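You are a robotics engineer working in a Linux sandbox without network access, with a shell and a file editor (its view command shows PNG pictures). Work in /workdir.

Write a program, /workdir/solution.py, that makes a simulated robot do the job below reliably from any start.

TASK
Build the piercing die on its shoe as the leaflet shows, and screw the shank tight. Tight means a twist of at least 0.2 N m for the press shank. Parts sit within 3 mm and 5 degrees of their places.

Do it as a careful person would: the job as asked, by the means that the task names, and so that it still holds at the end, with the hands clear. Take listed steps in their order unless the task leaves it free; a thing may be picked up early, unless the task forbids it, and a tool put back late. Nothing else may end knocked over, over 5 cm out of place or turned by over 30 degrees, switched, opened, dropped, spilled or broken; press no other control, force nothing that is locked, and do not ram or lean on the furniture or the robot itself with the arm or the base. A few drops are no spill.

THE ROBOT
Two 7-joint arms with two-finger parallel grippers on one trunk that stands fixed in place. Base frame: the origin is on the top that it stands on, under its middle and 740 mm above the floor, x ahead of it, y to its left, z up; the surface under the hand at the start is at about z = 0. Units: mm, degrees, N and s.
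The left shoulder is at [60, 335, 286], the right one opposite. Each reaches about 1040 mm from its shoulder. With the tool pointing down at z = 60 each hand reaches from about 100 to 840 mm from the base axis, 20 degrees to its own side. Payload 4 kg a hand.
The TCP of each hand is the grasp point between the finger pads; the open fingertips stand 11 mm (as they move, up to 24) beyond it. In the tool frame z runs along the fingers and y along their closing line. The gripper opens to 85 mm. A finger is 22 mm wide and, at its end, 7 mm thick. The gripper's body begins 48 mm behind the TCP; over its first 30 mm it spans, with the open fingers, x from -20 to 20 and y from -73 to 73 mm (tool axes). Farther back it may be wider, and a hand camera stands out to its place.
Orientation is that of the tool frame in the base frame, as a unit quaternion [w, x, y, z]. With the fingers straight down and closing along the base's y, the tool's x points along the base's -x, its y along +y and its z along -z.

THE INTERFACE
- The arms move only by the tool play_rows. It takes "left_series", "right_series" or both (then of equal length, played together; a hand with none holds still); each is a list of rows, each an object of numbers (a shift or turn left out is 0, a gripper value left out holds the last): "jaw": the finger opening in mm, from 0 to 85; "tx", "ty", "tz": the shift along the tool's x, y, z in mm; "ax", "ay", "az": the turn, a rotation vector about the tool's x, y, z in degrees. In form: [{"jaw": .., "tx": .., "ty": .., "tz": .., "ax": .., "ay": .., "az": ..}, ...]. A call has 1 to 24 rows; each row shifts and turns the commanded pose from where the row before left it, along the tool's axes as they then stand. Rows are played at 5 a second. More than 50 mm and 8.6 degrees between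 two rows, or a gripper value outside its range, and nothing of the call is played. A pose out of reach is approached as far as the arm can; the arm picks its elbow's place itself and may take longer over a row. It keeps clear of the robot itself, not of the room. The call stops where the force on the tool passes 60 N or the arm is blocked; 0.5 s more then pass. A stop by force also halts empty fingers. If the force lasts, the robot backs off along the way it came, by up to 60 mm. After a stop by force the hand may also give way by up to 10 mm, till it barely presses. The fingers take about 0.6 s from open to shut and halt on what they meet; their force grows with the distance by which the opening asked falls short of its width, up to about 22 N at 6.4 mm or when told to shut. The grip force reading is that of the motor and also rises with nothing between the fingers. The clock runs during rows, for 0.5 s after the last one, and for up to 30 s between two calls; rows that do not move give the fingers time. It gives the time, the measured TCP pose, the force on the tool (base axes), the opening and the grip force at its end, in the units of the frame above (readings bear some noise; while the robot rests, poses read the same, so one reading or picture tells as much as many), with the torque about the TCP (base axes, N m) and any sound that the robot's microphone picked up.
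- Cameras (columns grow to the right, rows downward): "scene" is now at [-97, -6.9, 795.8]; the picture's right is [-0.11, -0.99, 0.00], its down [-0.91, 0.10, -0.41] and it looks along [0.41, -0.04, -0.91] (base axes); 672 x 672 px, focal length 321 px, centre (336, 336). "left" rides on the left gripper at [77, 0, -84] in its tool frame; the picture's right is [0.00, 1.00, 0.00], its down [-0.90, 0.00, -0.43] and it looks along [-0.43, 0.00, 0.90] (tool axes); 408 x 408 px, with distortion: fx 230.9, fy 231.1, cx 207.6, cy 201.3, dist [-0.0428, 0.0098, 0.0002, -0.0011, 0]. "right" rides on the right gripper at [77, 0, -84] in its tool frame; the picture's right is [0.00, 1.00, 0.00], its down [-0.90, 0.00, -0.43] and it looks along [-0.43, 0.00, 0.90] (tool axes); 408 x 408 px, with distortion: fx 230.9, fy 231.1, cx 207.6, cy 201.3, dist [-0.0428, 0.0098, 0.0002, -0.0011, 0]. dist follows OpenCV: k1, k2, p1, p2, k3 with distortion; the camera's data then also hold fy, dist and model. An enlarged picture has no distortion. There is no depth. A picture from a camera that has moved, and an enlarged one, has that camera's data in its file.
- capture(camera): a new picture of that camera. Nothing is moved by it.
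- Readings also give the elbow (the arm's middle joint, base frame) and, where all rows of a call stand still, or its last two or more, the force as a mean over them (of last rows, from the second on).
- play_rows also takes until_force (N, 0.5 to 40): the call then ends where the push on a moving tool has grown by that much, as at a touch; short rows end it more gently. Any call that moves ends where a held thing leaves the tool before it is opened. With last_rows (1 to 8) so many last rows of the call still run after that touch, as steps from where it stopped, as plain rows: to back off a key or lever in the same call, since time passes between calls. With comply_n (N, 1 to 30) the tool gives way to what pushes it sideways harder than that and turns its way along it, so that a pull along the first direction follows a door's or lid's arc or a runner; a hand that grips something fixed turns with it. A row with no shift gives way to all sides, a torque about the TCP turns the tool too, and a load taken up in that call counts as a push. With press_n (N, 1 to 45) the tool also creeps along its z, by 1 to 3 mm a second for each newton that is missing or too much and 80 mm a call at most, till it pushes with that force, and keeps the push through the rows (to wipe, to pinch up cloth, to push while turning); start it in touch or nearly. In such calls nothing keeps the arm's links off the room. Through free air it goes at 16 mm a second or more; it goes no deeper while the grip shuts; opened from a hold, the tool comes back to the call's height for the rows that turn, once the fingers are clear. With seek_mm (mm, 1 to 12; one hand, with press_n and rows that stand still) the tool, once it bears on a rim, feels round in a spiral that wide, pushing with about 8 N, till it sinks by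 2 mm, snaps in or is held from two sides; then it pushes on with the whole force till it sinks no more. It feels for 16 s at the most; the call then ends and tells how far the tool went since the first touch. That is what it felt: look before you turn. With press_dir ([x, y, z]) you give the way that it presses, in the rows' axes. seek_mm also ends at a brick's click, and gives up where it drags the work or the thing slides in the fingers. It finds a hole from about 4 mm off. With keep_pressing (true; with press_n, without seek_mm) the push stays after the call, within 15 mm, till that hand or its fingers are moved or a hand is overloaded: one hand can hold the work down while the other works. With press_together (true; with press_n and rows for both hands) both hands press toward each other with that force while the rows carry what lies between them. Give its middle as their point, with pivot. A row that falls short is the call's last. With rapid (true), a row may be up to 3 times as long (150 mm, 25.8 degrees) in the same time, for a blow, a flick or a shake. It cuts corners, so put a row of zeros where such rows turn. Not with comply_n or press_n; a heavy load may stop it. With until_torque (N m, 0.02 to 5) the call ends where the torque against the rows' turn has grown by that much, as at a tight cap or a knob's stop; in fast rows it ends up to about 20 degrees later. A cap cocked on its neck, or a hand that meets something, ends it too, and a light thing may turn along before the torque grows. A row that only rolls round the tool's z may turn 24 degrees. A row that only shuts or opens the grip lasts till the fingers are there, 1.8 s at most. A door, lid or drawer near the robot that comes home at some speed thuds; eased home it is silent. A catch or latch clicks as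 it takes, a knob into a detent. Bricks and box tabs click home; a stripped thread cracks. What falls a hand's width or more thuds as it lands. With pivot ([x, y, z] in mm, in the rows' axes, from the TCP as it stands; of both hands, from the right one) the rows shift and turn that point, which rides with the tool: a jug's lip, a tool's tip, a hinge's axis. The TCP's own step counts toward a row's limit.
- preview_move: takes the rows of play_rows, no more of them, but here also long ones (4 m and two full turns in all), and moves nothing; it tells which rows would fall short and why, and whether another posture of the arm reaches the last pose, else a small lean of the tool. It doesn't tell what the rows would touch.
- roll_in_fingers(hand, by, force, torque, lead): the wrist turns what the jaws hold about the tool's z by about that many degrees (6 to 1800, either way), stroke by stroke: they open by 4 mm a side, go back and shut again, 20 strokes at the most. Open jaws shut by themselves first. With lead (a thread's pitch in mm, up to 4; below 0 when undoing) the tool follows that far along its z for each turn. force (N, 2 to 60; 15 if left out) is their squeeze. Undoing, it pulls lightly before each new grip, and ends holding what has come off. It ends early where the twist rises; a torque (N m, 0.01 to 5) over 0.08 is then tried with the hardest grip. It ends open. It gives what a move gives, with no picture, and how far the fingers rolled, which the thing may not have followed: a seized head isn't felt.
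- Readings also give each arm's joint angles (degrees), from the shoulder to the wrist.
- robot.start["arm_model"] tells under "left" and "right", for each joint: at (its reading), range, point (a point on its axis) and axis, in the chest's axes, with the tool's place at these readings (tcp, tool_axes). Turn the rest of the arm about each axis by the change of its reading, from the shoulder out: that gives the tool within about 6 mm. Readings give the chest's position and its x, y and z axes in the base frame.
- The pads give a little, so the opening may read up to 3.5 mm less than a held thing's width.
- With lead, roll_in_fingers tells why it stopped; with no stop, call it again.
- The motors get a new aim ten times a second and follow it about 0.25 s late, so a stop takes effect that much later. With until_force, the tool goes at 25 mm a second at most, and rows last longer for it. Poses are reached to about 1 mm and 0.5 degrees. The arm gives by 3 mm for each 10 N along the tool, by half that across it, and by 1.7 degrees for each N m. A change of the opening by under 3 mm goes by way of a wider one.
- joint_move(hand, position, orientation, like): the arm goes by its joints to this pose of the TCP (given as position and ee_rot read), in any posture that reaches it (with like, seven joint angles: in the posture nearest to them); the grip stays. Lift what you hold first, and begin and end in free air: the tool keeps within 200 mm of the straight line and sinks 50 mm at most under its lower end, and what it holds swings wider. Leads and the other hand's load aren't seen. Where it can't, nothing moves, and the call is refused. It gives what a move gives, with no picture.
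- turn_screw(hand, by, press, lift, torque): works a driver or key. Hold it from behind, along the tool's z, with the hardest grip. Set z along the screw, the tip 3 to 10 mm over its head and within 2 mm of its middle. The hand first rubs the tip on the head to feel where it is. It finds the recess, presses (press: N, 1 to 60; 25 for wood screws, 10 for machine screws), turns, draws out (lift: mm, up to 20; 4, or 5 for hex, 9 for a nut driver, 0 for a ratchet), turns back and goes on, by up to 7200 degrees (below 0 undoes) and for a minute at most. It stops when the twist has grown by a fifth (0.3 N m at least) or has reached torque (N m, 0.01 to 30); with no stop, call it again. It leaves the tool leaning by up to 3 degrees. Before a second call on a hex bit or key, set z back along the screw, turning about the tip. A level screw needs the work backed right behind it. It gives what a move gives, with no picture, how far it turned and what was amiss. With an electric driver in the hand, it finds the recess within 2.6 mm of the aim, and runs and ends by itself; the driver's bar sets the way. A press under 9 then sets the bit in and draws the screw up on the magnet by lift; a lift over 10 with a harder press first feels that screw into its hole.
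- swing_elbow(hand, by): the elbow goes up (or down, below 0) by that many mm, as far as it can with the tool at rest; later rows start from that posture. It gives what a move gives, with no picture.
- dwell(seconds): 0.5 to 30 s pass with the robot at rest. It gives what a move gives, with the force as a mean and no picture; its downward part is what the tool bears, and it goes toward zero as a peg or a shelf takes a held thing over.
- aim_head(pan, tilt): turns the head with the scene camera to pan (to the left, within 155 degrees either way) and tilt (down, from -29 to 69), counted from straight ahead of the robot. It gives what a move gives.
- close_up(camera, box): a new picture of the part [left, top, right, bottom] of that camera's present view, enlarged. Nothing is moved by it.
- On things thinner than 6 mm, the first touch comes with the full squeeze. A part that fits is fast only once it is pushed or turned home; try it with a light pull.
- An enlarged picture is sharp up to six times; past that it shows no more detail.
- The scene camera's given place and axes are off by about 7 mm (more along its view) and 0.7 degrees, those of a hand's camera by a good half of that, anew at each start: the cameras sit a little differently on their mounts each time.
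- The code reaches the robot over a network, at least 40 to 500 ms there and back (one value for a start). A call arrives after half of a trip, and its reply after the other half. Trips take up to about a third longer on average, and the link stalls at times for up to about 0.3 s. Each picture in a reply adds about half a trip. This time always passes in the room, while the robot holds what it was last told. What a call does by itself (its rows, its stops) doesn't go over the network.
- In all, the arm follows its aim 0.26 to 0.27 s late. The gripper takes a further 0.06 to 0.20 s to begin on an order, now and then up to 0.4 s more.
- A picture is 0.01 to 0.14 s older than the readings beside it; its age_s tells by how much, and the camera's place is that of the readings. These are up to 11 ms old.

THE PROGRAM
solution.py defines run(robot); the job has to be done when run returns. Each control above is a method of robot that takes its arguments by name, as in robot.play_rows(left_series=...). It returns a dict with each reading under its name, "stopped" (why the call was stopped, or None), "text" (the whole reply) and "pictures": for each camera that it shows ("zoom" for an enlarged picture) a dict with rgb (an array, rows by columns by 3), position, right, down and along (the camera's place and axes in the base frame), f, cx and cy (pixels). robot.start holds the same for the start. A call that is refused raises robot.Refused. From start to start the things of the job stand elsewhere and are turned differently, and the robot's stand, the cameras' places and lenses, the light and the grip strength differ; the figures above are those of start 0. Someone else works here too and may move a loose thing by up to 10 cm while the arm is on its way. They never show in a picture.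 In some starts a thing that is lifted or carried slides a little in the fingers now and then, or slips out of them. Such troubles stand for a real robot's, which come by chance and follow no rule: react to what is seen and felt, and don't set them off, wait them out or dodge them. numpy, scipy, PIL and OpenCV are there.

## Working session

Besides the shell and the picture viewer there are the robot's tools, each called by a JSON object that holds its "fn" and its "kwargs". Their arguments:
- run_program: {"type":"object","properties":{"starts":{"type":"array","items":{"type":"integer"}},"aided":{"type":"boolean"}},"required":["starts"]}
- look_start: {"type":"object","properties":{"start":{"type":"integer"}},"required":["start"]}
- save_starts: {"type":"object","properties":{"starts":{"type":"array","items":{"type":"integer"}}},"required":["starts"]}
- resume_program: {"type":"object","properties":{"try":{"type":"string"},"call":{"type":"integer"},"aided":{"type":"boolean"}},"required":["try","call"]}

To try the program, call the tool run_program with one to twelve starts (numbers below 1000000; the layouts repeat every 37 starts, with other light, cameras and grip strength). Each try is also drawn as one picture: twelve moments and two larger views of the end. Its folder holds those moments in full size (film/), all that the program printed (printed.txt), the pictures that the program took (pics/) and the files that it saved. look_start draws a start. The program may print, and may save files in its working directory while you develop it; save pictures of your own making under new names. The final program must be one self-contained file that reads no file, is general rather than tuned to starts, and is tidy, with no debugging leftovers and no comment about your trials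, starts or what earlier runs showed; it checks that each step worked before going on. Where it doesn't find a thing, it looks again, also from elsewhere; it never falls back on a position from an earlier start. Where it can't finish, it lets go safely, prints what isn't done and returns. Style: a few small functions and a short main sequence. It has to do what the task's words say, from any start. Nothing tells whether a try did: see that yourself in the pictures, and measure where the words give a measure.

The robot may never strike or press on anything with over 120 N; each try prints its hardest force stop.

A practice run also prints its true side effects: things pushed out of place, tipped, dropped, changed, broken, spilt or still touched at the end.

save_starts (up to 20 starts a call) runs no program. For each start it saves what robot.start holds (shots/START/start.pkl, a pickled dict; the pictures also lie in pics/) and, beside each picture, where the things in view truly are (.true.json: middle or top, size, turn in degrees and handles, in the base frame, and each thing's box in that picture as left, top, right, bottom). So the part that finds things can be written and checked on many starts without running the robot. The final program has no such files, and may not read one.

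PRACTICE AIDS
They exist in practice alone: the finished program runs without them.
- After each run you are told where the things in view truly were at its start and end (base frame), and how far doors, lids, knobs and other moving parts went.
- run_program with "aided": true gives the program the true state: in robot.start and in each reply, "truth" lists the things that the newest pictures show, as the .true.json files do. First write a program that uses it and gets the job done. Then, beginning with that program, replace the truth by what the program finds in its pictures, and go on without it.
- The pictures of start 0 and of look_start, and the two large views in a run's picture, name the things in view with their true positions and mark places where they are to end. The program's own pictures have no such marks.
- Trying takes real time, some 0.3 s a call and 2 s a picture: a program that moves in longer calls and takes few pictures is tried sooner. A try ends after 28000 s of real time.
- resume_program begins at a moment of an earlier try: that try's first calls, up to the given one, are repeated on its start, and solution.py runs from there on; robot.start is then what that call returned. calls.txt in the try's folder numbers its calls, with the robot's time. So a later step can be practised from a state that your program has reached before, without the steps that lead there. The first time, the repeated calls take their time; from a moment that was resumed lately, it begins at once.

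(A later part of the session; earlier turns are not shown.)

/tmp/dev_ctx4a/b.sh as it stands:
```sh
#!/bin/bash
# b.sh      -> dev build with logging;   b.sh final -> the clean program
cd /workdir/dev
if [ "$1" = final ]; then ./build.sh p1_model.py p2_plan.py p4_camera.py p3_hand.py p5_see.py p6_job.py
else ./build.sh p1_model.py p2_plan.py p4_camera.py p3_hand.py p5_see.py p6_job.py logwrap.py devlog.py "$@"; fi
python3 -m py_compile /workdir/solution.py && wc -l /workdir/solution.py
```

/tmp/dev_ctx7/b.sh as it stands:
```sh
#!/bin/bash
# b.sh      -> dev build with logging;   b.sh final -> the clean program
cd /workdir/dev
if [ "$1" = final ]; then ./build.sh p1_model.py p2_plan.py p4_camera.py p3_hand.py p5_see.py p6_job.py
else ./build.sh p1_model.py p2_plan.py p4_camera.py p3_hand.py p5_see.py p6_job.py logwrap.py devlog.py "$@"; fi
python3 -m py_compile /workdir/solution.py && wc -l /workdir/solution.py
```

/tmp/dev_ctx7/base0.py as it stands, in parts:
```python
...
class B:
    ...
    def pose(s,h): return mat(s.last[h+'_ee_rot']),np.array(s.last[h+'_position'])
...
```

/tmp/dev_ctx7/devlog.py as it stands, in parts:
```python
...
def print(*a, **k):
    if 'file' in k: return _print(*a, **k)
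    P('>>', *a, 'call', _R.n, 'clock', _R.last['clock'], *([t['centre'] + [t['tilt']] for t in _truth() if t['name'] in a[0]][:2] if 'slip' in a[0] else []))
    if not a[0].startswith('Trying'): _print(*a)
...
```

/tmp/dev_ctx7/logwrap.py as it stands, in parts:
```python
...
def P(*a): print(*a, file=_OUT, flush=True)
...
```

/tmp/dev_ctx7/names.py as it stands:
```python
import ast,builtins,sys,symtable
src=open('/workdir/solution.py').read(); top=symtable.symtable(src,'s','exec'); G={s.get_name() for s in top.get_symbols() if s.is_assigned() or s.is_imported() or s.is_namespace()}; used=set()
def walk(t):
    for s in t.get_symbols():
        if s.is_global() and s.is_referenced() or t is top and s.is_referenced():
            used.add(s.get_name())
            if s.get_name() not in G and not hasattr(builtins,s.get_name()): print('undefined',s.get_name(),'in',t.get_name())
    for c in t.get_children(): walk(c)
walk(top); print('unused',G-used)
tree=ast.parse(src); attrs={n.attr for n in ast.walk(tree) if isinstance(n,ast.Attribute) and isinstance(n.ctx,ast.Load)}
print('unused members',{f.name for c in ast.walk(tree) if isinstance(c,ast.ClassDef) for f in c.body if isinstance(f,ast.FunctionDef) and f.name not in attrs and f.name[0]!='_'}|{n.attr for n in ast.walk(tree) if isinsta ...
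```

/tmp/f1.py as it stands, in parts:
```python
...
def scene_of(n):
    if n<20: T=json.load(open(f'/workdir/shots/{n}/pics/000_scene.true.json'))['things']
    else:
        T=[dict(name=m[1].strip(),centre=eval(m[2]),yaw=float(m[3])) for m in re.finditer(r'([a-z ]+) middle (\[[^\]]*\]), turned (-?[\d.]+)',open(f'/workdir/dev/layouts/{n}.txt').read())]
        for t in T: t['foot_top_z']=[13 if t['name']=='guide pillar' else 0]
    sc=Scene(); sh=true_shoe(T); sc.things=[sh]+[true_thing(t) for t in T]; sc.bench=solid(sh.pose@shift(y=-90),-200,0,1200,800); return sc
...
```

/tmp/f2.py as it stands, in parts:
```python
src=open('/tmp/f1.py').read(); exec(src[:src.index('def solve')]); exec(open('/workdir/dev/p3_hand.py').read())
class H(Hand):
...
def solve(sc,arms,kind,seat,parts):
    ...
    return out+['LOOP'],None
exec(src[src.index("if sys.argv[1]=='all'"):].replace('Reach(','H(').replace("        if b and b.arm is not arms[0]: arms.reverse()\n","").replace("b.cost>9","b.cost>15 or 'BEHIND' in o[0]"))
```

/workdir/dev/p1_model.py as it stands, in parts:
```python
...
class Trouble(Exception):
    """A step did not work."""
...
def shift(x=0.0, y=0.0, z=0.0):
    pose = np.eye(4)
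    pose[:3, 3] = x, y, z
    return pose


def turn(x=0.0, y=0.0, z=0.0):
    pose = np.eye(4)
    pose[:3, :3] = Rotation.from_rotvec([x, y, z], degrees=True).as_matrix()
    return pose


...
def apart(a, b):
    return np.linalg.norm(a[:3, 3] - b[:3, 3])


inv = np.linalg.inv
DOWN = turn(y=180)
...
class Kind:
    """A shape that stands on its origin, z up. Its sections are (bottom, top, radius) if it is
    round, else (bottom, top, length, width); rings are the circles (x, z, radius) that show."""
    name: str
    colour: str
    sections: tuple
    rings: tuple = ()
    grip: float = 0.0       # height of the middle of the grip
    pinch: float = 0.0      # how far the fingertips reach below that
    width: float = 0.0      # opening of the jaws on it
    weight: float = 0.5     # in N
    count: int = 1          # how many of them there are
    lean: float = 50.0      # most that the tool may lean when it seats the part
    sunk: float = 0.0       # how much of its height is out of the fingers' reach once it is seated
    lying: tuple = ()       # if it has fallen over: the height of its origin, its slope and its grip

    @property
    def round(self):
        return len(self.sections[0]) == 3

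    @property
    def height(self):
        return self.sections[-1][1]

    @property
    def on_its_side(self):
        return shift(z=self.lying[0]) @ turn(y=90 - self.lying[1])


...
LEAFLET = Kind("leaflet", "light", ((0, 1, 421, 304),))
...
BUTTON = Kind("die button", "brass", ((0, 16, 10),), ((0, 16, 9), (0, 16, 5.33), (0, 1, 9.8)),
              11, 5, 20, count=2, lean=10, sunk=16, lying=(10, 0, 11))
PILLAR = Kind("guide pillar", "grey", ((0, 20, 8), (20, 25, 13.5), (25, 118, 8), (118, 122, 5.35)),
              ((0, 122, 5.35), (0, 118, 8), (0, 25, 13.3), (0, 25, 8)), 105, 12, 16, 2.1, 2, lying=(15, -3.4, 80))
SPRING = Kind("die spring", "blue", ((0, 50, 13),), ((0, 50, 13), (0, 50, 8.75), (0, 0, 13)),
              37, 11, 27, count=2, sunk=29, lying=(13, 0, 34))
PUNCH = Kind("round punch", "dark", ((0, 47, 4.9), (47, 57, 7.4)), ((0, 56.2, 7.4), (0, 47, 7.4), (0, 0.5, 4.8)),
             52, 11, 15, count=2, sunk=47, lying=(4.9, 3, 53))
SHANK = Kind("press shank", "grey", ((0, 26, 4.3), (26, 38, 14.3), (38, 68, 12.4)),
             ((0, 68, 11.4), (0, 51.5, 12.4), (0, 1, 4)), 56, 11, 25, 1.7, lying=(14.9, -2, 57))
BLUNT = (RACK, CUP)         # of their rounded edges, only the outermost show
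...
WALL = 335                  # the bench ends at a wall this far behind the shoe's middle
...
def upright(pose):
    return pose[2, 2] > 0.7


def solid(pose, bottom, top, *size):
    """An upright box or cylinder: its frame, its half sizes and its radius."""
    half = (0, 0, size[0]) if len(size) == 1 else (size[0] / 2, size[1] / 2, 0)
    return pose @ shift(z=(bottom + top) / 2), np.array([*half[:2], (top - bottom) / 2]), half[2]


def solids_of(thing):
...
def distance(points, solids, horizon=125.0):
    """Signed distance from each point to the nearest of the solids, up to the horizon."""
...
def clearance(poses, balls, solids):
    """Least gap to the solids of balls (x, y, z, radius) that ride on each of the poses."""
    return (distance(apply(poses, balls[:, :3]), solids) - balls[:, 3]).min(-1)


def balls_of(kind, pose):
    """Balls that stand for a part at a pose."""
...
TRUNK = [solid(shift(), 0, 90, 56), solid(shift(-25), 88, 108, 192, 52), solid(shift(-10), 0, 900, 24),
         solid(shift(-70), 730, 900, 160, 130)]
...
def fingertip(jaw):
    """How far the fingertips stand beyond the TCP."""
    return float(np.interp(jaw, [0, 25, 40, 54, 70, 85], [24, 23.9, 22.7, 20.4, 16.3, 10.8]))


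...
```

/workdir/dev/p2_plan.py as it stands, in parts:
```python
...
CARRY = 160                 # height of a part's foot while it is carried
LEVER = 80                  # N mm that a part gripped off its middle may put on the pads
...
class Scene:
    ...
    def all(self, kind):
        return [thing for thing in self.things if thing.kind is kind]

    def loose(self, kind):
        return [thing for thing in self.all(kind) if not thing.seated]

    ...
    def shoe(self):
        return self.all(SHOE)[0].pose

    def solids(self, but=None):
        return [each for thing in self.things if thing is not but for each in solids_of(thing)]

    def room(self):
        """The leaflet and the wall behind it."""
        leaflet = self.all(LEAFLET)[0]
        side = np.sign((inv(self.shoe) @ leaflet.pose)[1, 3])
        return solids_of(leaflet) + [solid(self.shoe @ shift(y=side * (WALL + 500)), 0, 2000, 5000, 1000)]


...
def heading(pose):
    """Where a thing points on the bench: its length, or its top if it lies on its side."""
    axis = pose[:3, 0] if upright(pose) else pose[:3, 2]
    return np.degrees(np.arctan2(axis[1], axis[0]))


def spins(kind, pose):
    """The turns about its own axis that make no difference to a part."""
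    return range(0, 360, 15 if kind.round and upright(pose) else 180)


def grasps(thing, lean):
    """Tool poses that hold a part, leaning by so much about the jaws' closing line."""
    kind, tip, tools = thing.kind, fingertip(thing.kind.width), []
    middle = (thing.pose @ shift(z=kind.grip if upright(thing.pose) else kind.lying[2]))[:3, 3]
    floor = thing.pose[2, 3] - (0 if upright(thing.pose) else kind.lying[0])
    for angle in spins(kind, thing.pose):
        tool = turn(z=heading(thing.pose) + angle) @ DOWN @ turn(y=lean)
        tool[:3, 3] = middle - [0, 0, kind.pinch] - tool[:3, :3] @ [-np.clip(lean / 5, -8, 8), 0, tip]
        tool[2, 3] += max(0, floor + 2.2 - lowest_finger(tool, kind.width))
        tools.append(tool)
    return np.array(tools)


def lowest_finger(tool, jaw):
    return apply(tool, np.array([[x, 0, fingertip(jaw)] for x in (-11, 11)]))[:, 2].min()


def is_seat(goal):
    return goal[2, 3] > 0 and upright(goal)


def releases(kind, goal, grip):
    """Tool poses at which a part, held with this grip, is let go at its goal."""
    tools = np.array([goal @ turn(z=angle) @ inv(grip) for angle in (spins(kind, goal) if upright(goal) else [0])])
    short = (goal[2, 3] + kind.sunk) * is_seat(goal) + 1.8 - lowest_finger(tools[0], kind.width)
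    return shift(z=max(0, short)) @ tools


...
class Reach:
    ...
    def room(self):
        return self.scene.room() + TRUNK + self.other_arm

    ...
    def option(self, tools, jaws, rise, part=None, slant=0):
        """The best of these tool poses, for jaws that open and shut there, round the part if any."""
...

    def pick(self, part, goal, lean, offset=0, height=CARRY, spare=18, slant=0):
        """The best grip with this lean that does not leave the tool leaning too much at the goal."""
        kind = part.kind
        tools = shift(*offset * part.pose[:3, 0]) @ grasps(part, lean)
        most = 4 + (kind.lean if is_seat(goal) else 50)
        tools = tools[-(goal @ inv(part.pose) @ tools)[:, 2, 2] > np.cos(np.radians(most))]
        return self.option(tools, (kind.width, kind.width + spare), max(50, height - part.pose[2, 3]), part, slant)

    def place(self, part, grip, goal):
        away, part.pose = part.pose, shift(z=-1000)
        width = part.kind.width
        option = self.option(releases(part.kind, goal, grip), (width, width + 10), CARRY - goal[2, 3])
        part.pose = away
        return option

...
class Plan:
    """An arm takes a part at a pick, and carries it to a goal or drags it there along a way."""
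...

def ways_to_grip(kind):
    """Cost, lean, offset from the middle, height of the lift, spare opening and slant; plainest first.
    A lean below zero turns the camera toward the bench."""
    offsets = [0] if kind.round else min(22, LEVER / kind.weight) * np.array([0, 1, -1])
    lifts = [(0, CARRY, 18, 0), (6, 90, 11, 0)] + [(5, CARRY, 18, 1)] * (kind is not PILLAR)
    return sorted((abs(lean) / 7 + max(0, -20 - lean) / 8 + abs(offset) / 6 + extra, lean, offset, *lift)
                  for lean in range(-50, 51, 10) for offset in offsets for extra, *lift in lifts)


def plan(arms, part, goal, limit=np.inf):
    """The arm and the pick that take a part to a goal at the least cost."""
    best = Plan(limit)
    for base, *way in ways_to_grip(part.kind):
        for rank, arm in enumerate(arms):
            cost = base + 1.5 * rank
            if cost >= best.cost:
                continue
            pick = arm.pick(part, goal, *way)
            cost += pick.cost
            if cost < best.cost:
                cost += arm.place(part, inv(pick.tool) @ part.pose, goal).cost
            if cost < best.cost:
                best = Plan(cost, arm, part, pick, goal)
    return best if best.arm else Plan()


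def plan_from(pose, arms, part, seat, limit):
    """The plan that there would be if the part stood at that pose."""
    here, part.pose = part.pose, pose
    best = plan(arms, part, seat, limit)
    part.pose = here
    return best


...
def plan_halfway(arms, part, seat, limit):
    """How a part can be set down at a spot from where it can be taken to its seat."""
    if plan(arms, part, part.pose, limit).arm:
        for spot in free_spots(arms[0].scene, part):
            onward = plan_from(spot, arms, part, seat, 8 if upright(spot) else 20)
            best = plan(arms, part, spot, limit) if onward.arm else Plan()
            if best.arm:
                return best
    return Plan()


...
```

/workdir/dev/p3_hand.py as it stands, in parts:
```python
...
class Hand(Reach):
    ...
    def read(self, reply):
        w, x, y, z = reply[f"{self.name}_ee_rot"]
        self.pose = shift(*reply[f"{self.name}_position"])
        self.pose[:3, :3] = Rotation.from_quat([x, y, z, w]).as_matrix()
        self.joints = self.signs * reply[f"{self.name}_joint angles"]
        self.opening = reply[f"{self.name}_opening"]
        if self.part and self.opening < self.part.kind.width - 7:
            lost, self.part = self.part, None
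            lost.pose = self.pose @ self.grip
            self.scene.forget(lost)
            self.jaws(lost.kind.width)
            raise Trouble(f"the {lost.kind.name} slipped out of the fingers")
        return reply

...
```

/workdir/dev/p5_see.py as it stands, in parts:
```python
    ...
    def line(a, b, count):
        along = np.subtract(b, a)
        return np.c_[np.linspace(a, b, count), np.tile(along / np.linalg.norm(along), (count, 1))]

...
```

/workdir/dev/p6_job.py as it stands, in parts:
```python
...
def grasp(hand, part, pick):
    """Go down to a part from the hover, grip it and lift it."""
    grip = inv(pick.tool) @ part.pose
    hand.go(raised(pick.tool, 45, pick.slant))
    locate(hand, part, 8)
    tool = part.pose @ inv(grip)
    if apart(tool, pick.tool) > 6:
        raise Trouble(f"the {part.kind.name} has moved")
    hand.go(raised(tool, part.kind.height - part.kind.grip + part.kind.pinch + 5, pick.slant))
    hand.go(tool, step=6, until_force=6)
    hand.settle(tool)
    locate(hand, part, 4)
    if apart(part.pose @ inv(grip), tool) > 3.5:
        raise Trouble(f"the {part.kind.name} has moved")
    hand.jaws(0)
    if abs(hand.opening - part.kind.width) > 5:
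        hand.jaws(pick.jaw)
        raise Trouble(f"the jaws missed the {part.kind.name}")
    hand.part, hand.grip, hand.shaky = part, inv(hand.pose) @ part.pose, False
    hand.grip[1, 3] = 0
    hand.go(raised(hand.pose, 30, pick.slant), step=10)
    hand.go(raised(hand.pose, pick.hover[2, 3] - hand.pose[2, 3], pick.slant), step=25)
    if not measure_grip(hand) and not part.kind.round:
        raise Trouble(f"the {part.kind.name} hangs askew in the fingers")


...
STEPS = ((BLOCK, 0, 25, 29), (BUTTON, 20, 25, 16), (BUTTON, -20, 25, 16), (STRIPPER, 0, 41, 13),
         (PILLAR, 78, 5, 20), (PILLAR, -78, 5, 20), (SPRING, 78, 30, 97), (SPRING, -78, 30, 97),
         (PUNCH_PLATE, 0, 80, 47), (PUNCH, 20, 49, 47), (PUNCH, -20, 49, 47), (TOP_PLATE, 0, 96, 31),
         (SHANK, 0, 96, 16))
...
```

```bash
cd /workdir; export OMP_NUM_THREADS=1; cp -r dev /tmp/dev_ctx7b; python3 - <<'E'
def edit(p,*pairs):
    s=open(p).read()
    for a,b in pairs:
        assert s.count(a)==1,(p,a,s.count(a)); s=s.replace(a,b)
    open(p,'w').write(s)
edit('dev/p1_model.py',
("lying: tuple = ()       # if it has fallen over: the height of its origin, its slope and its grip","lying: tuple = ()       # if it has fallen over: the height of its origin, its slope, its grip and spare grips"),
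("lying=(10, 0, 11))","lying=(10, 0, 11, 3, 15))"),
("105, 12, 16, 2.1, 2, lying=(15, -3.4, 80))","\n              105, 12, 16, 2.1, 2, lying=(15, -3.4, 80, 50, 106))"),
("lying=(13, 0, 34))","lying=(13, 0, 34, 14))"),
("lying=(4.9, 3, 53))","lying=(4.9, 3, 53, 26, 8))"),
("lying=(14.9, -2, 57))","lying=(14.9, -2, 57, 50))"))
s=open('dev/p1_model.py').read().replace("(0, 25, 8)), \n","(0, 25, 8)),\n"); open('dev/p1_model.py','w').write(s)
s=open('dev/p2_plan.py').read()
old_grasps=s[s.index('def grasps('):s.index('def lowest_finger')]
old_ways=s[s.index('def ways_to_grip('):s.index('def plan(arms')]
edit('dev/p2_plan.py',
("return solids_of(leaflet) + [solid(self.shoe @ shift(y=side * (WALL + 500)), 0, 2000, 5000, 1000)]",
 "wall = solid(self.shoe @ shift(y=side * (WALL + 500)), 0, 2000, 5000, 1000)\n        return solids_of(leaflet) + [solid(leaflet.pose, -12, 4, 430, 312), wall]"),
('"""The leaflet and the wall behind it."""','"""The leaflet, with a margin round its sheet, and the wall behind it."""'),
(old_grasps,'''def width_of(kind, grip):
    """The opening of the jaws on a part that has this pose in the tool frame."""
    if abs(grip[1, 2]) > 0.7:
        return kind.height
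    by_the_shaft = kind is PUNCH and (inv(grip) @ shift(z=20))[2, 3] < 37
    return 2 * kind.sections[0][2] if by_the_shaft else kind.width


def grasps(thing, lean, offset, lengthwise):
    """Tool poses that hold a part off its usual grip by so much, leaning about the jaws' closing line."""
    kind, width, tools = thing.kind, thing.kind.height if lengthwise else thing.kind.width, []
    middle = thing.pose @ (shift(offset, 0, kind.grip) if upright(thing.pose) else shift(z=kind.lying[2] + offset))
    floor = thing.pose[2, 3] - (0 if upright(thing.pose) else kind.lying[0])
    for angle in spins(kind, thing.pose):
        tool = turn(z=heading(thing.pose) + angle + 90 * lengthwise) @ DOWN @ turn(y=lean)
        tool[:3, 3] = middle[:3, 3] - [0, 0, kind.pinch] - tool[:3, :3] @ [-np.clip(lean / 5, -8, 8), 0, fingertip(width)]
        tool[2, 3] += max(0, floor + 2.2 - lowest_finger(tool, width))
        tools.append(tool)
    return np.array(tools)


'''),
("1.8 - lowest_finger(tools[0], kind.width)","1.8 - lowest_finger(tools[0], width_of(kind, grip))"),
("def pick(self, part, goal, lean, offset=0, height=CARRY, spare=18, slant=0):","def pick(self, part, goal, lean, offset=0, lengthwise=False, height=CARRY, spare=18, slant=0):"),
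('''        kind = part.kind
        tools = shift(*offset * part.pose[:3, 0]) @ grasps(part, lean)
        most = 4 + (kind.lean if is_seat(goal) else 50)
''','''        tools = grasps(part, lean, offset, lengthwise)
        width, most = width_of(part.kind, inv(tools[0]) @ part.pose), 4 + (part.kind.lean if is_seat(goal) else 50)
'''),
("return self.option(tools, (kind.width, kind.width + spare), max(50","return self.option(tools, (width, min(85, width + spare)), max(50"),
("        width = part.kind.width\n","        width = width_of(part.kind, grip)\n"),
(old_ways,'''def ways_to_grip(part, goal):
    """Cost, lean, offset, whether lengthwise, height of the lift, spare opening and slant; plainest first.
    A lean below zero turns the camera toward the bench. Spare grips only serve to get a part into the open."""
    kind, holds = part.kind, [(0, 0, False)]
    if not kind.round:
        holds += [(abs(offset) / 6, offset, False) for offset in min(22, LEVER / kind.weight) * np.array([1, -1])]
    elif not upright(part.pose) and not upright(goal):
        holds += [(5, grip - kind.lying[2], False) for grip in kind.lying[3:]]
        holds += [(5, kind.height / 2 - kind.lying[2], True)] * (kind.height < 70)
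    lifts = [(0, CARRY, 18, 0), (6, 90, 11, 0)] + [(5, CARRY, 18, 1)] * (kind is not PILLAR)
    return sorted((abs(lean) / 7 + max(0, -20 - lean) / 8 + hold[0] + lift[0], lean, *hold[1:], *lift[1:])
                  for lean, hold, lift in product(range(-50, 51, 10), holds, lifts))


'''),
("in ways_to_grip(part.kind):","in ways_to_grip(part, goal):"))
edit('dev/p3_hand.py',
("self.opening < self.part.kind.width - 7:","self.opening < width_of(self.part.kind, self.grip) - 7:"))
edit('dev/p6_job.py',
("if abs(hand.opening - part.kind.width) > 5:","if abs(hand.opening - width_of(part.kind, grip)) > 5:"),
("    hand.grip[1, 3] = 0\n","    hand.grip[1, 3] -= (hand.grip @ shift(z=part.kind.height / 2))[1, 3]\n"))
E
cat > /tmp/f3.py <<'E'
src=open('/tmp/f2.py').read(); exec(src[:src.index("exec(src[src.index(\"if sys")])
go=lambda h,j,out,what: setattr(h,'joints',j*1)
rng=np.random.default_rng(int(sys.argv[1])); bad=0
for _ in range(int(sys.argv[2])):
    while True:
        n=rng.integers(20); sc=scene_of(n); i=rng.choice([1,4,6,9,12]); kind,x,z,d=STEPS[i]
        if not sc.all(kind): continue
        for k,x2,z2,_ in STEPS[:i]:
            if sc.loose(k): p=sc.loose(k)[0]; p.pose=sc.shoe@shift(x2,0,z2); p.seated=True
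        part=sc.loose(kind)[0]; c=part.pose[:3,3]*[1,1,0]; ok=False; B=balls_of(kind,np.eye(4))
        for _ in range(300):
            part.pose=shift(*c)@shift(*rng.normal(size=2)*110)@turn(z=rng.uniform(0,360))@kind.on_its_side
            e=clearance(part.pose[None],B,sc.solids(but=part)+sc.room()+TRUNK+[solid(shift(60,s*335),0,300,46) for s in(1,-1)])[0]
            ok=0<e<20 and distance(part.pose[:3,3][None]-[0,0,100],[sc.bench])[0]<-50 and (inv(sc.all(LEAFLET)[0].pose)@part.pose)[2,3]>-40
            if ok: break
        if ok: break
    near=min([t for t in sc.things if t is not part],key=lambda t:clearance(part.pose[None],B,solids_of(t))[0]); near=near.kind.name if clearance(part.pose[None],B,solids_of(near))[0]<e+1 else 'robot'
    at=part.pose.copy(); t0=time.time(); o,b=solve(sc,[H(1,sc),H(-1,sc)],kind,sc.shoe@shift(x,0,z),[part]); bad+=not b
    if not b or len(sys.argv)>3: print(n,kind.name,at[:2,3].round(),round(heading(at)),near,'gap %.0f'%e,o,'%.0fs'%(time.time()-t0),flush=True)
print('bad',bad)
E
time python3 /tmp/f3.py 1 40 v | cut -c1-150
```

```text
9 die spring [223. -14.] 101 round punch gap 20 ['l c4 l-10 STAGE', 'r c13 l40'] 41s
9 die spring [324. -72.] 165 shoe gap 2 ['r c20 l-40'] 0s
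7 die button [493.  -2.] 77 shoe gap 15 ['l c12 l-40 STAGE', 'l c3 l-0'] 2s
13 round punch [478. 151.] 94 shoe gap 5 ['l c2 l-0 STAGE', 'r c11 l40'] 1s
11 die spring [489.  -7.] -98 round punch gap 4 ['r c15 l40'] 1s
11 guide pillar [299. 108.] -83 pillar holder gap 8 ['l c9 l40'] 0s
15 die spring [ 558. -435.] 141 top plate gap 20 ['l c15 l50'] 1s
18 guide pillar [341. 333.] 109 pillar holder gap 3 ['l c9 l40'] 0s
8 press shank [642. 173.] 27 robot gap 11 ['l c9 l-0 STAGE', 'r c9 l40'] 4s
17 press shank [599.  15.] -169 shoe gap 11 ['l c10 l-0 STAGE', 'r c9 l40'] 6s
16 round punch [ 64. -29.] 56 robot gap 10 ['FAIL'] 15s
5 guide pillar [419. 335.] -45 pillar holder gap 12 ['l c15 l-20 STAGE', 'l c13 l-50 BEHIND'] 3s
9 die spring [320.  79.] -77 shoe gap 4 ['l c3 l-0 STAGE', 'r c13 l40'] 37s
9 press shank [ 448. -197.] 60 shoe gap 0 ['FAIL'] 12s
18 guide pillar [201. 388.] 180 robot gap 6 ['l c15 l-40 STAGE', 'r c18 l-40 BEHIND'] 3s
6 die spring [554. 198.] -158 robot gap 16 ['l c18 l40'] 1s
11 round punch [432. 174.] -19 shoe gap 4 ['l c17 l-0 STAGE', 'l c17 l40'] 9s
9 round punch [449. -15.] -6 shoe gap 3 ['l c5 l10 STAGE', 'r c12 l40'] 1s
2 die button [ 285. -221.] -70 top plate gap 16 ['FAIL'] 74s
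3 guide pillar [430. 445.] -91 pillar holder gap 12 ['l c10 l-20 STAGE', 'l c11 l50'] 1s
16 die button [ 177. -130.] 159 die spring gap 18 ['FAIL'] 54s
4 die spring [419. 176.] -117 pillar holder gap 14 ['l c9 l-0 STAGE', 'l c11 l40'] 55s
18 guide pillar [153. 365.] 154 robot gap 14 ['FAIL'] 5s
19 die button [ 105. -375.] -68 robot gap 8 ['FAIL'] 10s
0 press shank [ 479. -343.] -104 shank holder gap 13 ['r c9 l40'] 0s
13 guide pillar [351. 127.] 37 pillar holder gap 15 ['l c6 l-0 STAGE', 'r c9 l40'] 2s
0 guide pillar [391. 239.] -153 pillar holder gap 4 ['l c8 l-0 STAGE', 'l c7 l40'] 3s
10 die button [350. -15.] 80 stripper bridge gap 13 ['l c12 l-40 STAGE', 'l c4 l-0'] 2s
4 die button [341.   3.] 58 die button gap 5 ['l c12 l40 STAGE', 'l c3 l-0'] 2s
10 round punch [594. -26.] 108 shoe gap 3 ['l c6 l-0 STAGE', 'r c11 l40'] 2s
14 round punch [503. -27.] -165 round punch gap 6 ['l c6 l-0 STAGE', 'r c13 l-40'] 2s
10 die spring [642. 162.] 129 press shank gap 3 ['l c3 l-0 STAGE', 'l c16 l40'] 38s
11 die spring [552.  -4.] -151 press shank gap 4 ['l c9 l-0 STAGE', 'l c11 l40'] 58s
17 press shank [709. 214.] -64 robot gap 10 ['l c5 l10 STAGE', 'r c9 l40'] 1s
18 press shank [ 296. -112.] -63 shoe gap 4 ['r c13 l40'] 0s
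5 round punch [502. 198.] -77 robot gap 2 ['l c9 l-0 STAGE', 'r c16 l40'] 2s
1 press shank [316. -98.] 129 shoe gap 17 ['r c9 l40'] 0s
1 round punch [410. 160.] 91 shoe gap 10 ['l c11 l40'] 0s
7 guide pillar [401.  11.] -137 round punch gap 18 ['l c6 l-0 STAGE', 'r c9 l40'] 1s
18 die spring [ 405. -345.] 91 top plate gap 0 ['l c6 l10 STAGE', 'r c16 l-40'] 52s
bad 6
real	8m24.573s
user	8m14.313s
sys	0m2.081s
```

```bash
cd /workdir; export OMP_NUM_THREADS=1; python3 - <<'E'
def edit(p,*pairs):
    s=open(p).read()
    for a,b in pairs:
        assert s.count(a)==1,(p,a,s.count(a)); s=s.replace(a,b)
    open(p,'w').write(s)
edit('dev/p2_plan.py',
('''    """How a part can be set down at a spot from where it can be taken to its seat."""''',
 '''    """How a part can be set down at a spot from where it can be taken to its seat or, with no limit, at any spot."""'''),
('''            onward = plan_from(spot, arms, part, seat, 8 if upright(spot) else 20)
            best = plan(arms, part, spot, limit) if onward.arm else Plan()
''','''            onward = limit == np.inf or plan_from(spot, arms, part, seat, 8 if upright(spot) else 20).arm
            best = plan(arms, part, spot, limit) if onward else Plan()
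'''),
('''        tool[:3, 3] = middle[:3, 3] - [0, 0, kind.pinch] - tool[:3, :3] @ [-np.clip(lean / 5, -8, 8), 0, fingertip(width)]
''','''        tool[:3, 3] = middle[:3, 3] - [0, 0, kind.pinch] - tool[:3, :3] @ tip
'''),
('''    floor = thing.pose[2, 3] - (0 if upright(thing.pose) else kind.lying[0])
''','''    floor = thing.pose[2, 3] - (0 if upright(thing.pose) else kind.lying[0])
    tip = [-np.clip(lean / 5, -8, 8), 0, fingertip(width)]
'''))
E
dev/b.sh final; python3 dev/names.py; awk 'length>120' solution.py; timeout 560 python3 /tmp/f3.py 1 24 v | grep -n "button\|FAIL\|bad" | cut -c1-150
```

```text
1543 /workdir/solution.py
unused {'run'}
unused members set()
3:7 die button [493.  -2.] 77 shoe gap 15 ['l c12 l-40 STAGE', 'l c3 l-0'] 1s
11:16 round punch [ 64. -29.] 56 robot gap 10 ['FAIL'] 11s
14:9 press shank [ 448. -197.] 60 shoe gap 0 ['FAIL'] 9s
19:2 die button [ 285. -221.] -70 top plate gap 16 ['l c13 l-20 STAGE', 'l c2 l-10 STAGE', 'l c2 l-10 STAGE', 'l c2 l-10 STAGE', 'l c2 l-10 STAGE', 'L
21:16 die button [ 177. -130.] 159 die spring gap 18 ['l c9 l-0 STAGE', 'r c14 l40 STAGE', 'r c3 l-0'] 42s
23:18 guide pillar [153. 365.] 154 robot gap 14 ['FAIL'] 3s
24:19 die button [ 105. -375.] -68 robot gap 8 ['FAIL'] 5s
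25:bad 5
```

```bash
cd /workdir; cat dev/e9.py; sed -n '/^def free_spots/,/^def trail/p' dev/p2_plan.py
```

```text
# ---- practice experiment: lay round parts on their side, then let the job recover them
_DONE = set(); _grasp0 = grasp
def grasp(hand, part, pick):
    _grasp0(hand, part, pick); kind = part.kind
    if kind.lying and kind not in _DONE and upright(part.pose):
        _DONE.add(kind); dice = np.random.default_rng(int(abs(pick.tool[0, 3])))
        for spot in free_spots(hand.scene, part)[dice.integers(0, 12):]:
            middle = shift(*spot[:3, 3]) @ shift(z=kind.height * 0.45 + (30 if kind is BUTTON else 16))
            tools = np.array([middle @ turn(z=a) @ turn(y=l) @ shift(z=-kind.height / 2) @ inv(hand.grip) for a in range(0, 360, 30) for l in ((-62, 62) if kind is BUTTON else (-48, 48))])
            tools = tools[tools[:, 2, 2] < -0.42]
            o = hand.option(tools, (kind.width, kind.width + 14), 150, None)
            if o.cost < 25:
                hand.travel(o.joints, o.hover); hand.go(o.tool); hand.part = None; hand.jaws(kind.width + 14); _R.dwell(seconds=3); hand.lift(60)
                hand.look(kind, spot, 100); part.pose = o.tool @ hand.grip; hand.scene.forget(part)
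                raise Trouble(f"INJECTED: the {kind.name} slipped")
def free_spots(scene, part):
    """Poses on the bench with room round them; one that has fallen over may stay on its side."""
    kind = part.kind
    rests = [turn(z=angle) for angle in ((0,) if kind.round else (0, 60, 120))]
    if not upright(part.pose):
        rests = rests if kind.height < 2 * kind.width else []
        rests += [turn(z=angle) @ kind.on_its_side for angle in range(0, 360, 90)]
    spots = np.array([shift(*point) @ rest for point in points_on(scene.bench, 70, 100) for rest in rests])
    room = clearance(spots, balls_of(kind, np.eye(4)), scene.solids(but=part) + scene.room() + TRUNK + BASES)
    worth = room.clip(max=70) - np.array([apart(spot, shift(450)) / 8 - 40 * upright(spot) for spot in spots])
    return [spots[i] for i in np.argsort(-worth)[:60] if room[i] > 25]


def plan_halfway(arms, part, seat, limit):
    """How a part can be set down at a spot from where it can be taken to its seat or, with no limit, at any spot."""
    if plan(arms, part, part.pose, limit).arm:
        for spot in free_spots(arms[0].scene, part):
            onward = limit == np.inf or plan_from(spot, arms, part, seat, 8 if upright(spot) else 20).arm
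            best = plan(arms, part, spot, limit) if onward else Plan()
            if best.arm:
                return best
    return Plan()


def trail(part, hitch, way, drawbar):
```

```bash
cd /workdir; export OMP_NUM_THREADS=1; python3 - <<'E'
def edit(p,*pairs):
    s=open(p).read()
    for a,b in pairs:
        assert s.count(a)==1,(p,a,s.count(a)); s=s.replace(a,b)
    open(p,'w').write(s)
edit('dev/p2_plan.py',
('''    """How a part can be set down at a spot from where it can be taken to its seat or, with no limit, at any spot."""''',
 '''    """How a part can be set down at a spot from where it can be taken to its seat; a button that
    is still on its side there has to be stood up first."""'''),
('''            onward = limit == np.inf or plan_from(spot, arms, part, seat, 8 if upright(spot) else 20).arm
            best = plan(arms, part, spot, limit) if onward else Plan()
''','''            then = shift(*spot[:2, 3]) if part.kind is BUTTON and not upright(spot) else seat
            onward = plan_from(spot, arms, part, then, 8 if upright(spot) else 20)
            best = plan(arms, part, spot, limit) if onward.arm else Plan()
'''))
E
timeout 570 python3 /tmp/f3.py 1 24 v | grep -n "button\|FAIL\|bad\|LOOP" | cut -c1-150
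```

```text
3:7 die button [493.  -2.] 77 shoe gap 15 ['l c12 l-40 STAGE', 'l c3 l-0'] 1s
11:16 round punch [ 64. -29.] 56 robot gap 10 ['FAIL'] 8s
14:9 press shank [ 448. -197.] 60 shoe gap 0 ['FAIL'] 9s
19:2 die button [ 285. -221.] -70 top plate gap 16 ['l c13 l-20 STAGE', 'l c9 l40 STAGE', 'l c4 l-0'] 26s
21:16 die button [ 177. -130.] 159 die spring gap 18 ['l c9 l-0 STAGE', 'r c14 l40 STAGE', 'r c3 l-0'] 15s
23:18 guide pillar [153. 365.] 154 robot gap 14 ['FAIL'] 2s
24:19 die button [ 105. -375.] -68 robot gap 8 ['FAIL'] 7s
25:bad 4
```

```bash
cd /workdir; export OMP_NUM_THREADS=1; python3 - <<'E'
s=open('dev/e9.py').read()
s=s.replace("    _grasp0(hand, part, pick); kind = part.kind\n","    kind = part.kind; was = part.pose\n    if not upright(was): P('   lying grip: width', width_of(kind, inv(pick.tool) @ was), 'at %.0f' % (inv(was) @ pick.tool @ shift(z=20))[2, 3], 'call', _R.n)\n    _grasp0(hand, part, pick)\n    if not upright(was): _HEM.pop(kind, None); P('   opening', hand.opening)\n")
s=s.replace("                raise Trouble(f\"INJECTED","                _HEM[kind] = (part.pose, kind is not PILLAR and dice.random() < 0.65)\n                raise Trouble(f\"INJECTED")
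s+='''
_W0 = ways_to_grip; _HEM = {}
def ways_to_grip(part, goal):
    ways = _W0(part, goal)
    if not upright(part.pose) and part.kind in _HEM and apart(part.pose, _HEM[part.kind][0]) < 130:
        ways = [w for w in ways if (w[3] if _HEM[part.kind][1] else (w[2] != 0 and not w[3]))]
    return ways
'''
open('dev/e10.py','w').write(s)
E
dev/b.sh; python3 dev/mock.py 3 120; dev/b.sh e10.py
```

```text
1644 /workdir/solution.py
The die is built and its shank is tight.
que asked for
   seated m 0 err [-0. -0. -9.] 0 call 360
>> The die is built and its shank is tight. call 360 clock 385

1672 /workdir/solution.py
```

{"fn": "run_program", "kwargs": {"starts": [28,29,47,50], "aided": true}}

```text
start 28: the program ran to its end; ended at 1144 s after 540 calls; force stops 0; side effects: none; picture: runs/028_start28/film.png
truly, at the start (base frame, mm): guide pillar middle [561.0, 236.0, 74.0], turned -119.0 degrees; die button middle [346.0, 177.0, 8.0], turned 152.0 degrees; die spring middle [-6.0, 153.0, 25.0], turned -59.0 degrees; round punch middle [416.0, 20.0, 29.0], turned -54.0 degrees; guide pillar middle [540.0, 196.0, 74.0], turned -119.0 degrees; die button middle [184.0, -132.0, 8.0], turned -68.0 degrees; die spring middle [135.0, -102.0, 25.0], turned -178.0 degrees; round punch middle [425.0, 268.0, 29.0], turned 141.0 degrees; die block middle [281.0, 388.0, 8.0], turned 80.0 degrees; stripper bridge middle [133.0, 70.0, 7.0], turned 57.0 degrees; punch plate middle [-97.0, -71.0, 8.0], turned 117.0 degrees; top plate middle [17.0, -211.0, 8.0], turned -123.0 degrees; press shank middle [207.0, -360.0, 34.0], turned -128.0 degrees; leaflet middle [432.0, -161.0, 133.0], turned -134.0 degrees; pillar holder middle [532.0, 183.0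, 17.0], turned -119.0 degrees; shank holder middle [159.0, -230.0, 17.0], turned -135.0 degrees
truly, at the end (base frame, mm): guide pillar middle [561.0, 236.0, 74.0], turned -119.0 degrees; die button middle [632.0, 107.0, 8.0], turned -18.0 degrees; die spring middle [-6.0, 153.0, 25.0], turned -59.0 degrees; round punch middle [416.0, 20.0, 29.0], turned -54.0 degrees; guide pillar middle [540.0, 196.0, 74.0], turned -119.0 degrees; die button middle [297.0, 28.0, 33.0], turned 37.0 degrees; die spring middle [135.0, -102.0, 25.0], turned -178.0 degrees; round punch middle [425.0, 268.0, 29.0], turned 141.0 degrees; die block middle [283.0, 14.0, 33.0], turned 45.0 degrees; stripper bridge middle [133.0, 70.0, 7.0], turned 57.0 degrees; punch plate middle [-97.0, -71.0, 8.0], turned 117.0 degrees; top plate middle [17.0, -211.0, 8.0], turned -123.0 degrees; press shank middle [207.0, -360.0, 34.0], turned -128.0 degrees; pillar holder middle [532.0, 183.0, 17.0], turned -119.0 degrees; leaflet middle [432.0, -161.0, 133.0], turned -134.0 degrees
Stopped: the die button could not be seated. Not done: die button, stripper bridge, guide pillar, guide pillar, die spring, die spring, punch plate, round punch, round punch, top plate, press shank, tightening the shank

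start 29: the program ran to its end; ended at 1837 s after 970 calls; force stops 0; side effects: none; picture: runs/028_start29/film.png
truly, at the start (base frame, mm): guide pillar middle [212.0, 139.0, 74.0], turned 3.0 degrees; die button middle [455.0, 4.0, 8.0], turned 107.0 degrees; die spring middle [652.0, -5.0, 25.0], turned 158.0 degrees; round punch middle [301.0, 5.0, 29.0], turned -166.0 degrees; guide pillar middle [257.0, 142.0, 74.0], turned 3.0 degrees; die button middle [547.0, 192.0, 8.0], turned -69.0 degrees; die spring middle [962.0, 38.0, 25.0], turned -46.0 degrees; round punch middle [295.0, 368.0, 29.0], turned 58.0 degrees; die block middle [532.0, -108.0, 8.0], turned 176.0 degrees; stripper bridge middle [406.0, -164.0, 7.0], turned 61.0 degrees; punch plate middle [770.0, -162.0, 8.0], turned 14.0 degrees; top plate middle [958.0, 212.0, 8.0], turned -102.0 degrees; press shank middle [679.0, 182.0, 34.0], turned -117.0 degrees; leaflet middle [590.0, 323.0, 133.0], turned 0.0 degrees; pillar holder middle [272.0, 142.0, 17.0], turned 3.0 degrees
truly, at the end (base frame, mm): guide pillar middle [668.0, 90.0, 66.0], turned -72.0 degrees; die button middle [610.0, 90.0, 33.0], turned -165.0 degrees; die spring middle [512.0, 91.0, 55.0], turned -151.0 degrees; guide pillar middle [512.0, 90.0, 66.0], turned -26.0 degrees; die button middle [570.0, 90.0, 33.0], turned 13.0 degrees; die spring middle [669.0, 90.0, 55.0], turned -35.0 degrees; round punch middle [610.0, 90.0, 78.0], turned 34.0 degrees; die block middle [590.0, 90.0, 33.0], turned 180.0 degrees; stripper bridge middle [590.0, 90.0, 48.0], turned 0.0 degrees; punch plate middle [590.0, 90.0, 88.0], turned 0.0 degrees; top plate middle [590.0, 90.0, 104.0], turned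 -180.0 degrees; press shank middle [590.0, 90.0, 120.0], turned -59.0 degrees; leaflet middle [590.0, 323.0, 133.0], turned 0.0 degrees; shank holder middle [850.0, 175.0, 17.0], turned 0.0 degrees; pillar holder middle [272.0, 142.0, 17.0], turned 3.0 degrees
The die is built and its shank is tight.

start 47: the program ran to its end; ended at 398 s after 337 calls; force stops 0; side effects: none; picture: runs/028_start47/film.png
truly, at the start (base frame, mm): guide pillar middle [196.0, 152.0, 74.0], turned -7.0 degrees; die button middle [424.0, -135.0, 8.0], turned -62.0 degrees; die spring middle [445.0, 142.0, 25.0], turned -147.0 degrees; round punch middle [470.0, -77.0, 29.0], turned -42.0 degrees; guide pillar middle [241.0, 147.0, 74.0], turned -7.0 degrees; die button middle [556.0, -87.0, 8.0], turned 133.0 degrees; die spring middle [496.0, -125.0, 25.0], turned 146.0 degrees; round punch middle [618.0, -80.0, 29.0], turned 116.0 degrees; die block middle [211.0, -78.0, 8.0], turned -24.0 degrees; stripper bridge middle [379.0, -55.0, 7.0], turned -173.0 degrees; punch plate middle [766.0, -128.0, 8.0], turned 157.0 degrees; top plate middle [985.0, 37.0, 8.0], turned 9.0 degrees; press shank middle [662.0, 163.0, 34.0], turned -144.0 degrees; leaflet middle [590.0, 324.0, 133.0], turned 0.0 degrees; pillar holder middle [256.0, 145.0, 17.0], turned -7.0 degrees
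truly, at the end (base frame, mm): guide pillar middle [196.0, 152.0, 74.0], turned -7.0 degrees; die button middle [610.0, 90.0, 33.0], turned -5.0 degrees; die spring middle [445.0, 142.0, 25.0], turned -147.0 degrees; round punch middle [470.0, -77.0, 29.0], turned -42.0 degrees; guide pillar middle [241.0, 147.0, 74.0], turned -7.0 degrees; die button middle [486.0, -80.0, 8.0], turned 137.0 degrees; die spring middle [496.0, -125.0, 25.0], turned 146.0 degrees; round punch middle [618.0, -80.0, 29.0], turned 116.0 degrees; die block middle [590.0, 90.0, 33.0], turned 0.0 degrees; stripper bridge middle [379.0, -55.0, 7.0], turned -173.0 degrees; punch plate middle [766.0, -128.0, 8.0], turned 157.0 degrees; top plate middle [985.0, 37.0, 8.0], turned 9.0 degrees; press shank middle [662.0, 163.0, 34.0], turned -144.0 degrees; leaflet middle [590.0, 324.0, 133.0], turned 0.0 degrees; shank holder middle [850.0, 175.0, 17.0], turned 0.0 degrees; pillar holder middle [256.0, 145.0, 17.0], turned -7.0 degrees
Stopped: the die button could not be seated. Not done: die button, stripper bridge, guide pillar, guide pillar, die spring, die spring, punch plate, round punch, round punch, top plate, press shank, tightening the shank

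start 50: the program ran to its end; ended at 1472 s after 837 calls; force stops 0; side effects: none; picture: runs/028_start50/film.png
truly, at the start (base frame, mm): guide pillar middle [188.0, 183.0, 74.0], turned -11.0 degrees; die button middle [482.0, -43.0, 8.0], turned 142.0 degrees; die spring middle [703.0, 165.0, 25.0], turned 56.0 degrees; round punch middle [450.0, 161.0, 29.0], turned 55.0 degrees; guide pillar middle [232.0, 174.0, 74.0], turned -11.0 degrees; die button middle [445.0, 56.0, 8.0], turned -9.0 degrees; die spring middle [588.0, -15.0, 25.0], turned -70.0 degrees; round punch middle [545.0, -5.0, 29.0], turned 89.0 degrees; die block middle [595.0, -101.0, 8.0], turned 92.0 degrees; stripper bridge middle [303.0, -15.0, 7.0], turned -134.0 degrees; punch plate middle [841.0, -122.0, 8.0], turned 33.0 degrees; top plate middle [970.0, 114.0, 8.0], turned -119.0 degrees; press shank middle [775.0, 29.0, 34.0], turned -170.0 degrees; leaflet middle [609.0, 327.0, 133.0], turned 0.0 degrees; pillar holder middle [247.0, 171.0, 17.0], turned -11.0 degrees
truly, at the end (base frame, mm): guide pillar middle [668.0, 89.0, 66.0], turned 124.0 degrees; die button middle [610.0, 90.0, 33.0], turned -110.0 degrees; die spring middle [513.0, 90.0, 55.0], turned 100.0 degrees; round punch middle [610.0, 89.0, 78.0], turned 89.0 degrees; guide pillar middle [512.0, 90.0, 66.0], turned 163.0 degrees; die button middle [570.0, 90.0, 33.0], turned 125.0 degrees; die spring middle [668.0, 89.0, 55.0], turned -56.0 degrees; round punch middle [570.0, 90.0, 78.0], turned -59.0 degrees; die block middle [590.0, 90.0, 33.0], turned 180.0 degrees; stripper bridge middle [590.0, 90.0, 48.0], turned 180.0 degrees; punch plate middle [590.0, 89.0, 88.0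], turned 0.0 degrees; top plate middle [590.0, 89.0, 104.0], turned 180.0 degrees; press shank middle [590.0, 89.0, 120.0], turned -87.0 degrees; leaflet middle [609.0, 327.0, 133.0], turned 0.0 degrees; shank holder middle [850.0, 175.0, 17.0], turned 0.0 degrees; pillar holder middle [247.0, 171.0, 17.0], turned -11.0 degrees
The die is built and its shank is tight.
```

```bash
cd /workdir; for s in 28 47; do echo == $s; grep -v "^ready\|^FIND\|found; lacks" runs/028_start$s/out.txt | cut -c1-140 | head -42; done
```

```text
== 28
plan die block l c6 [281. 391.  26.] lean -20  call 58
plan die button l c3 [346. 177.  30.] lean -0  call 87
>> Trying again: INJECTED: the die button slipped. call 106 clock 184.4 [675.0, 137.0, 8.0, 0] [184.0, -132.0, 8.0, 0]
   NEW die button [668.5 135.5  10. ] lying 10 err [ 1.4 -0.1  2. ] 0 call 115
plan die button l c4 [ 184. -132.   30.] lean -0  call 121
   locate 12 die button m 0.65 err [ 0.8 -0.3  2. ] call 151
plan die button l c8 [676. 137.  29.] lean -0 STAGE [336. 205.  10.] call 152
   lying grip: width 16 at 8 call 152
   locate 8 die button m 0.5 err [0.9 0.7 2. ] call 154
   locate 4 die button m 0.52 err [0.5 1.7 2. ] call 160
   held m 0.57 moved [0.1 0.  1. ] tilt 90.0 err [-0.9  1.1  3.2] 0 call 164
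   opening 19.2
   held m 0.55 moved [-0.  -0.  -0.2] tilt 90.0 err [-0.5  0.8  3.1] 0 call 167
   locate 12 die button m 0.73 err [-0.5  1.9  2. ] call 181
plan die button l c10 [336. 226.  28.] lean -40 STAGE [632. 104.   0.] call 182
   lying grip: width 20 at 7 call 182
   locate 8 die button m 0.34 err [-0.9  5.4  2. ] call 184
   locate 4 die button m 0.8 err [-1.2  3.1  2. ] call 189
   held m 0.22 moved [-0.   0.   0.3] tilt 89.9 err [-1.1  3.6  2. ] 0 call 193
   opening 19.0
>> Trying again: the hand cannot set the die button down as it holds it. call 193 clock 347.2
   held m 0.21 moved [-0.   0.  -1.4] tilt 89.9 err [-0.1  3.6  0.6] 1 call 198
   locate 12 die button m 0.34 err [0.2 1.  2. ] call 210
   locate 12 die button m 0.38 err [-0.3  0.8  2. ] call 214
   locate 12 die button m 0.44 err [-0.3  0.9  2. ] call 218
plan die button l c7 [682.  71.  28.] lean 40 STAGE [632. 104.   0.] call 219
   lying grip: width 20 at 7 call 219
   locate 8 die button m 0.47 err [-0.4  1.2  2. ] call 221
   locate 4 die button m 0.55 err [-1.1  0.9  2. ] call 225
>> Trying again: the die button has moved. call 225 clock 396.9
   locate 12 die button m 0.26 err [-1.5  0.3  2. ] call 230
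   locate 12 die button m 0.32 err [-0.6 -0.1  2. ] call 236
   locate 12 die button m 0.28 err [-1.4 -0.4  2. ] call 242
   locate 12 die button m 0.4 err [-2.2 -1.   2. ] call 248
plan die button l c3 [677.  55.  29.] lean -0 STAGE [632. 104.  10.] call 249
   lying grip: width 20 at 11 call 249
   locate 8 die button m 0.68 err [-0.1  0.8  2. ] call 251
   locate 4 die button m 0.46 err [0.6 1.1 2. ] call 257
   held m 0.42 moved [ 0.1 -0.1  0.1] tilt 90.0 err [0.9 0.7 2.5] 0 call 261
   opening 19.8
   held m 0.31 moved [ 0.  -0.  -0.5] tilt 90.2 err [-0.3 -1.8  2.2] 0 call 266
   locate 12 die button m 0.31 err [0.2 1.  2. ] call 280
== 47
plan die block l c2 [211. -78.  24.] lean -0  call 61
plan die button l c2 [556. -87.  30.] lean -0  call 90
   stop 103 joint_move stopped (left hand): the held thing left the tool; the commanded pose is now the measured one
   SOUND 103 joint_move heard: thud
>> Trying again: the die button slipped out of the fingers. call 104 clock 159.1 [424.0, -135.0, 8.0, 0] [486.0, -80.0, 8.0, 0]
   NEW die button [485.9 -79.8   0. ] up err [-0.1  0.2  0. ] 0 call 122
plan die button l c3 [ 424. -135.   30.] lean -0  call 127
>> Trying again: no hand can get at the die button. call 151 clock 213.3
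   NEW die button [613.7  98.1  51. ] lying -111 err [ 0.9  0.6 18. ] 0 call 161
   GONE die button [613.7  98.1  51. ] err [ 0.9  0.6 18. ] call 164
   NEW die button [610.   87.4  41. ] up err [-0.  -2.6 16. ] 0 call 164
>> Trying again: the die button is not where it was. call 164 clock 245.0
   OFF die button [615.1  89.8  41. ] [ 5.1 -0.2 16. ] call 169
   locate 12 die button m 0.68 err [ 5.  -0.4 16. ] call 170
plan die button l c6 [615.  90.  71.] lean -0  call 171
   locate 8 die button m 0.53 err [ 7.4 -0.9 16. ] call 173
   locate 4 die button m 0.5 err [12.2 -0.2 16. ] call 179
>> Trying again: the die button has moved. call 179 clock 263.8
   locate 12 die button m 0.65 err [ 5.4 -0.1 16. ] call 184
plan die button l c6 [615.  90.  71.] lean -0  call 185
   locate 8 die button m 0.52 err [ 8.  -0.8 16. ] call 187
   locate 4 die button m 0.5 err [11.8 -0.2 16. ] call 193
>> Trying again: the die button has moved. call 193 clock 275.5
   locate 12 die button m 0.65 err [ 5.7 -0.5 16. ] call 198
plan die button l c6 [616.  89.  71.] lean -0  call 199
   locate 8 die button m 0.52 err [ 7.5 -0.9 16. ] call 201
   locate 4 die button m 0.49 err [12.3 -0.  16. ] call 207
>> Trying again: the die button has moved. call 207 clock 287.3
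   locate 12 die button m 0.65 err [ 5.7 -0.3 16. ] call 212
plan die button l c6 [616.  90.  71.] lean -0  call 213
   locate 8 die button m 0.51 err [ 7.7 -0.6 16. ] call 215
   locate 4 die button m 0.49 err [11.9 -0.1 16. ] call 221
>> Trying again: the die button has moved. call 221 clock 299.4
   locate 12 die button m 0.66 err [ 5.7 -0.4 16. ] call 226
plan die button l c6 [616.  90.  71.] lean -0  call 227
   locate 8 die button m 0.52 err [ 7.5 -0.7 16. ] call 229
   locate 4 die button m 0.49 err [12.5  0.1 16. ] call 235
>> Trying again: the die button has moved. call 235 clock 311.2
   locate 12 die button m 0.65 err [ 5.7 -0.5 16. ] call 240
plan die button l c6 [616.  89.  71.] lean -0  call 241
   locate 8 die button m 0.52 err [ 8.  -1.2 16. ] call 244
   locate 4 die button m 0.51 err [12. -0. 16.] call 250
```

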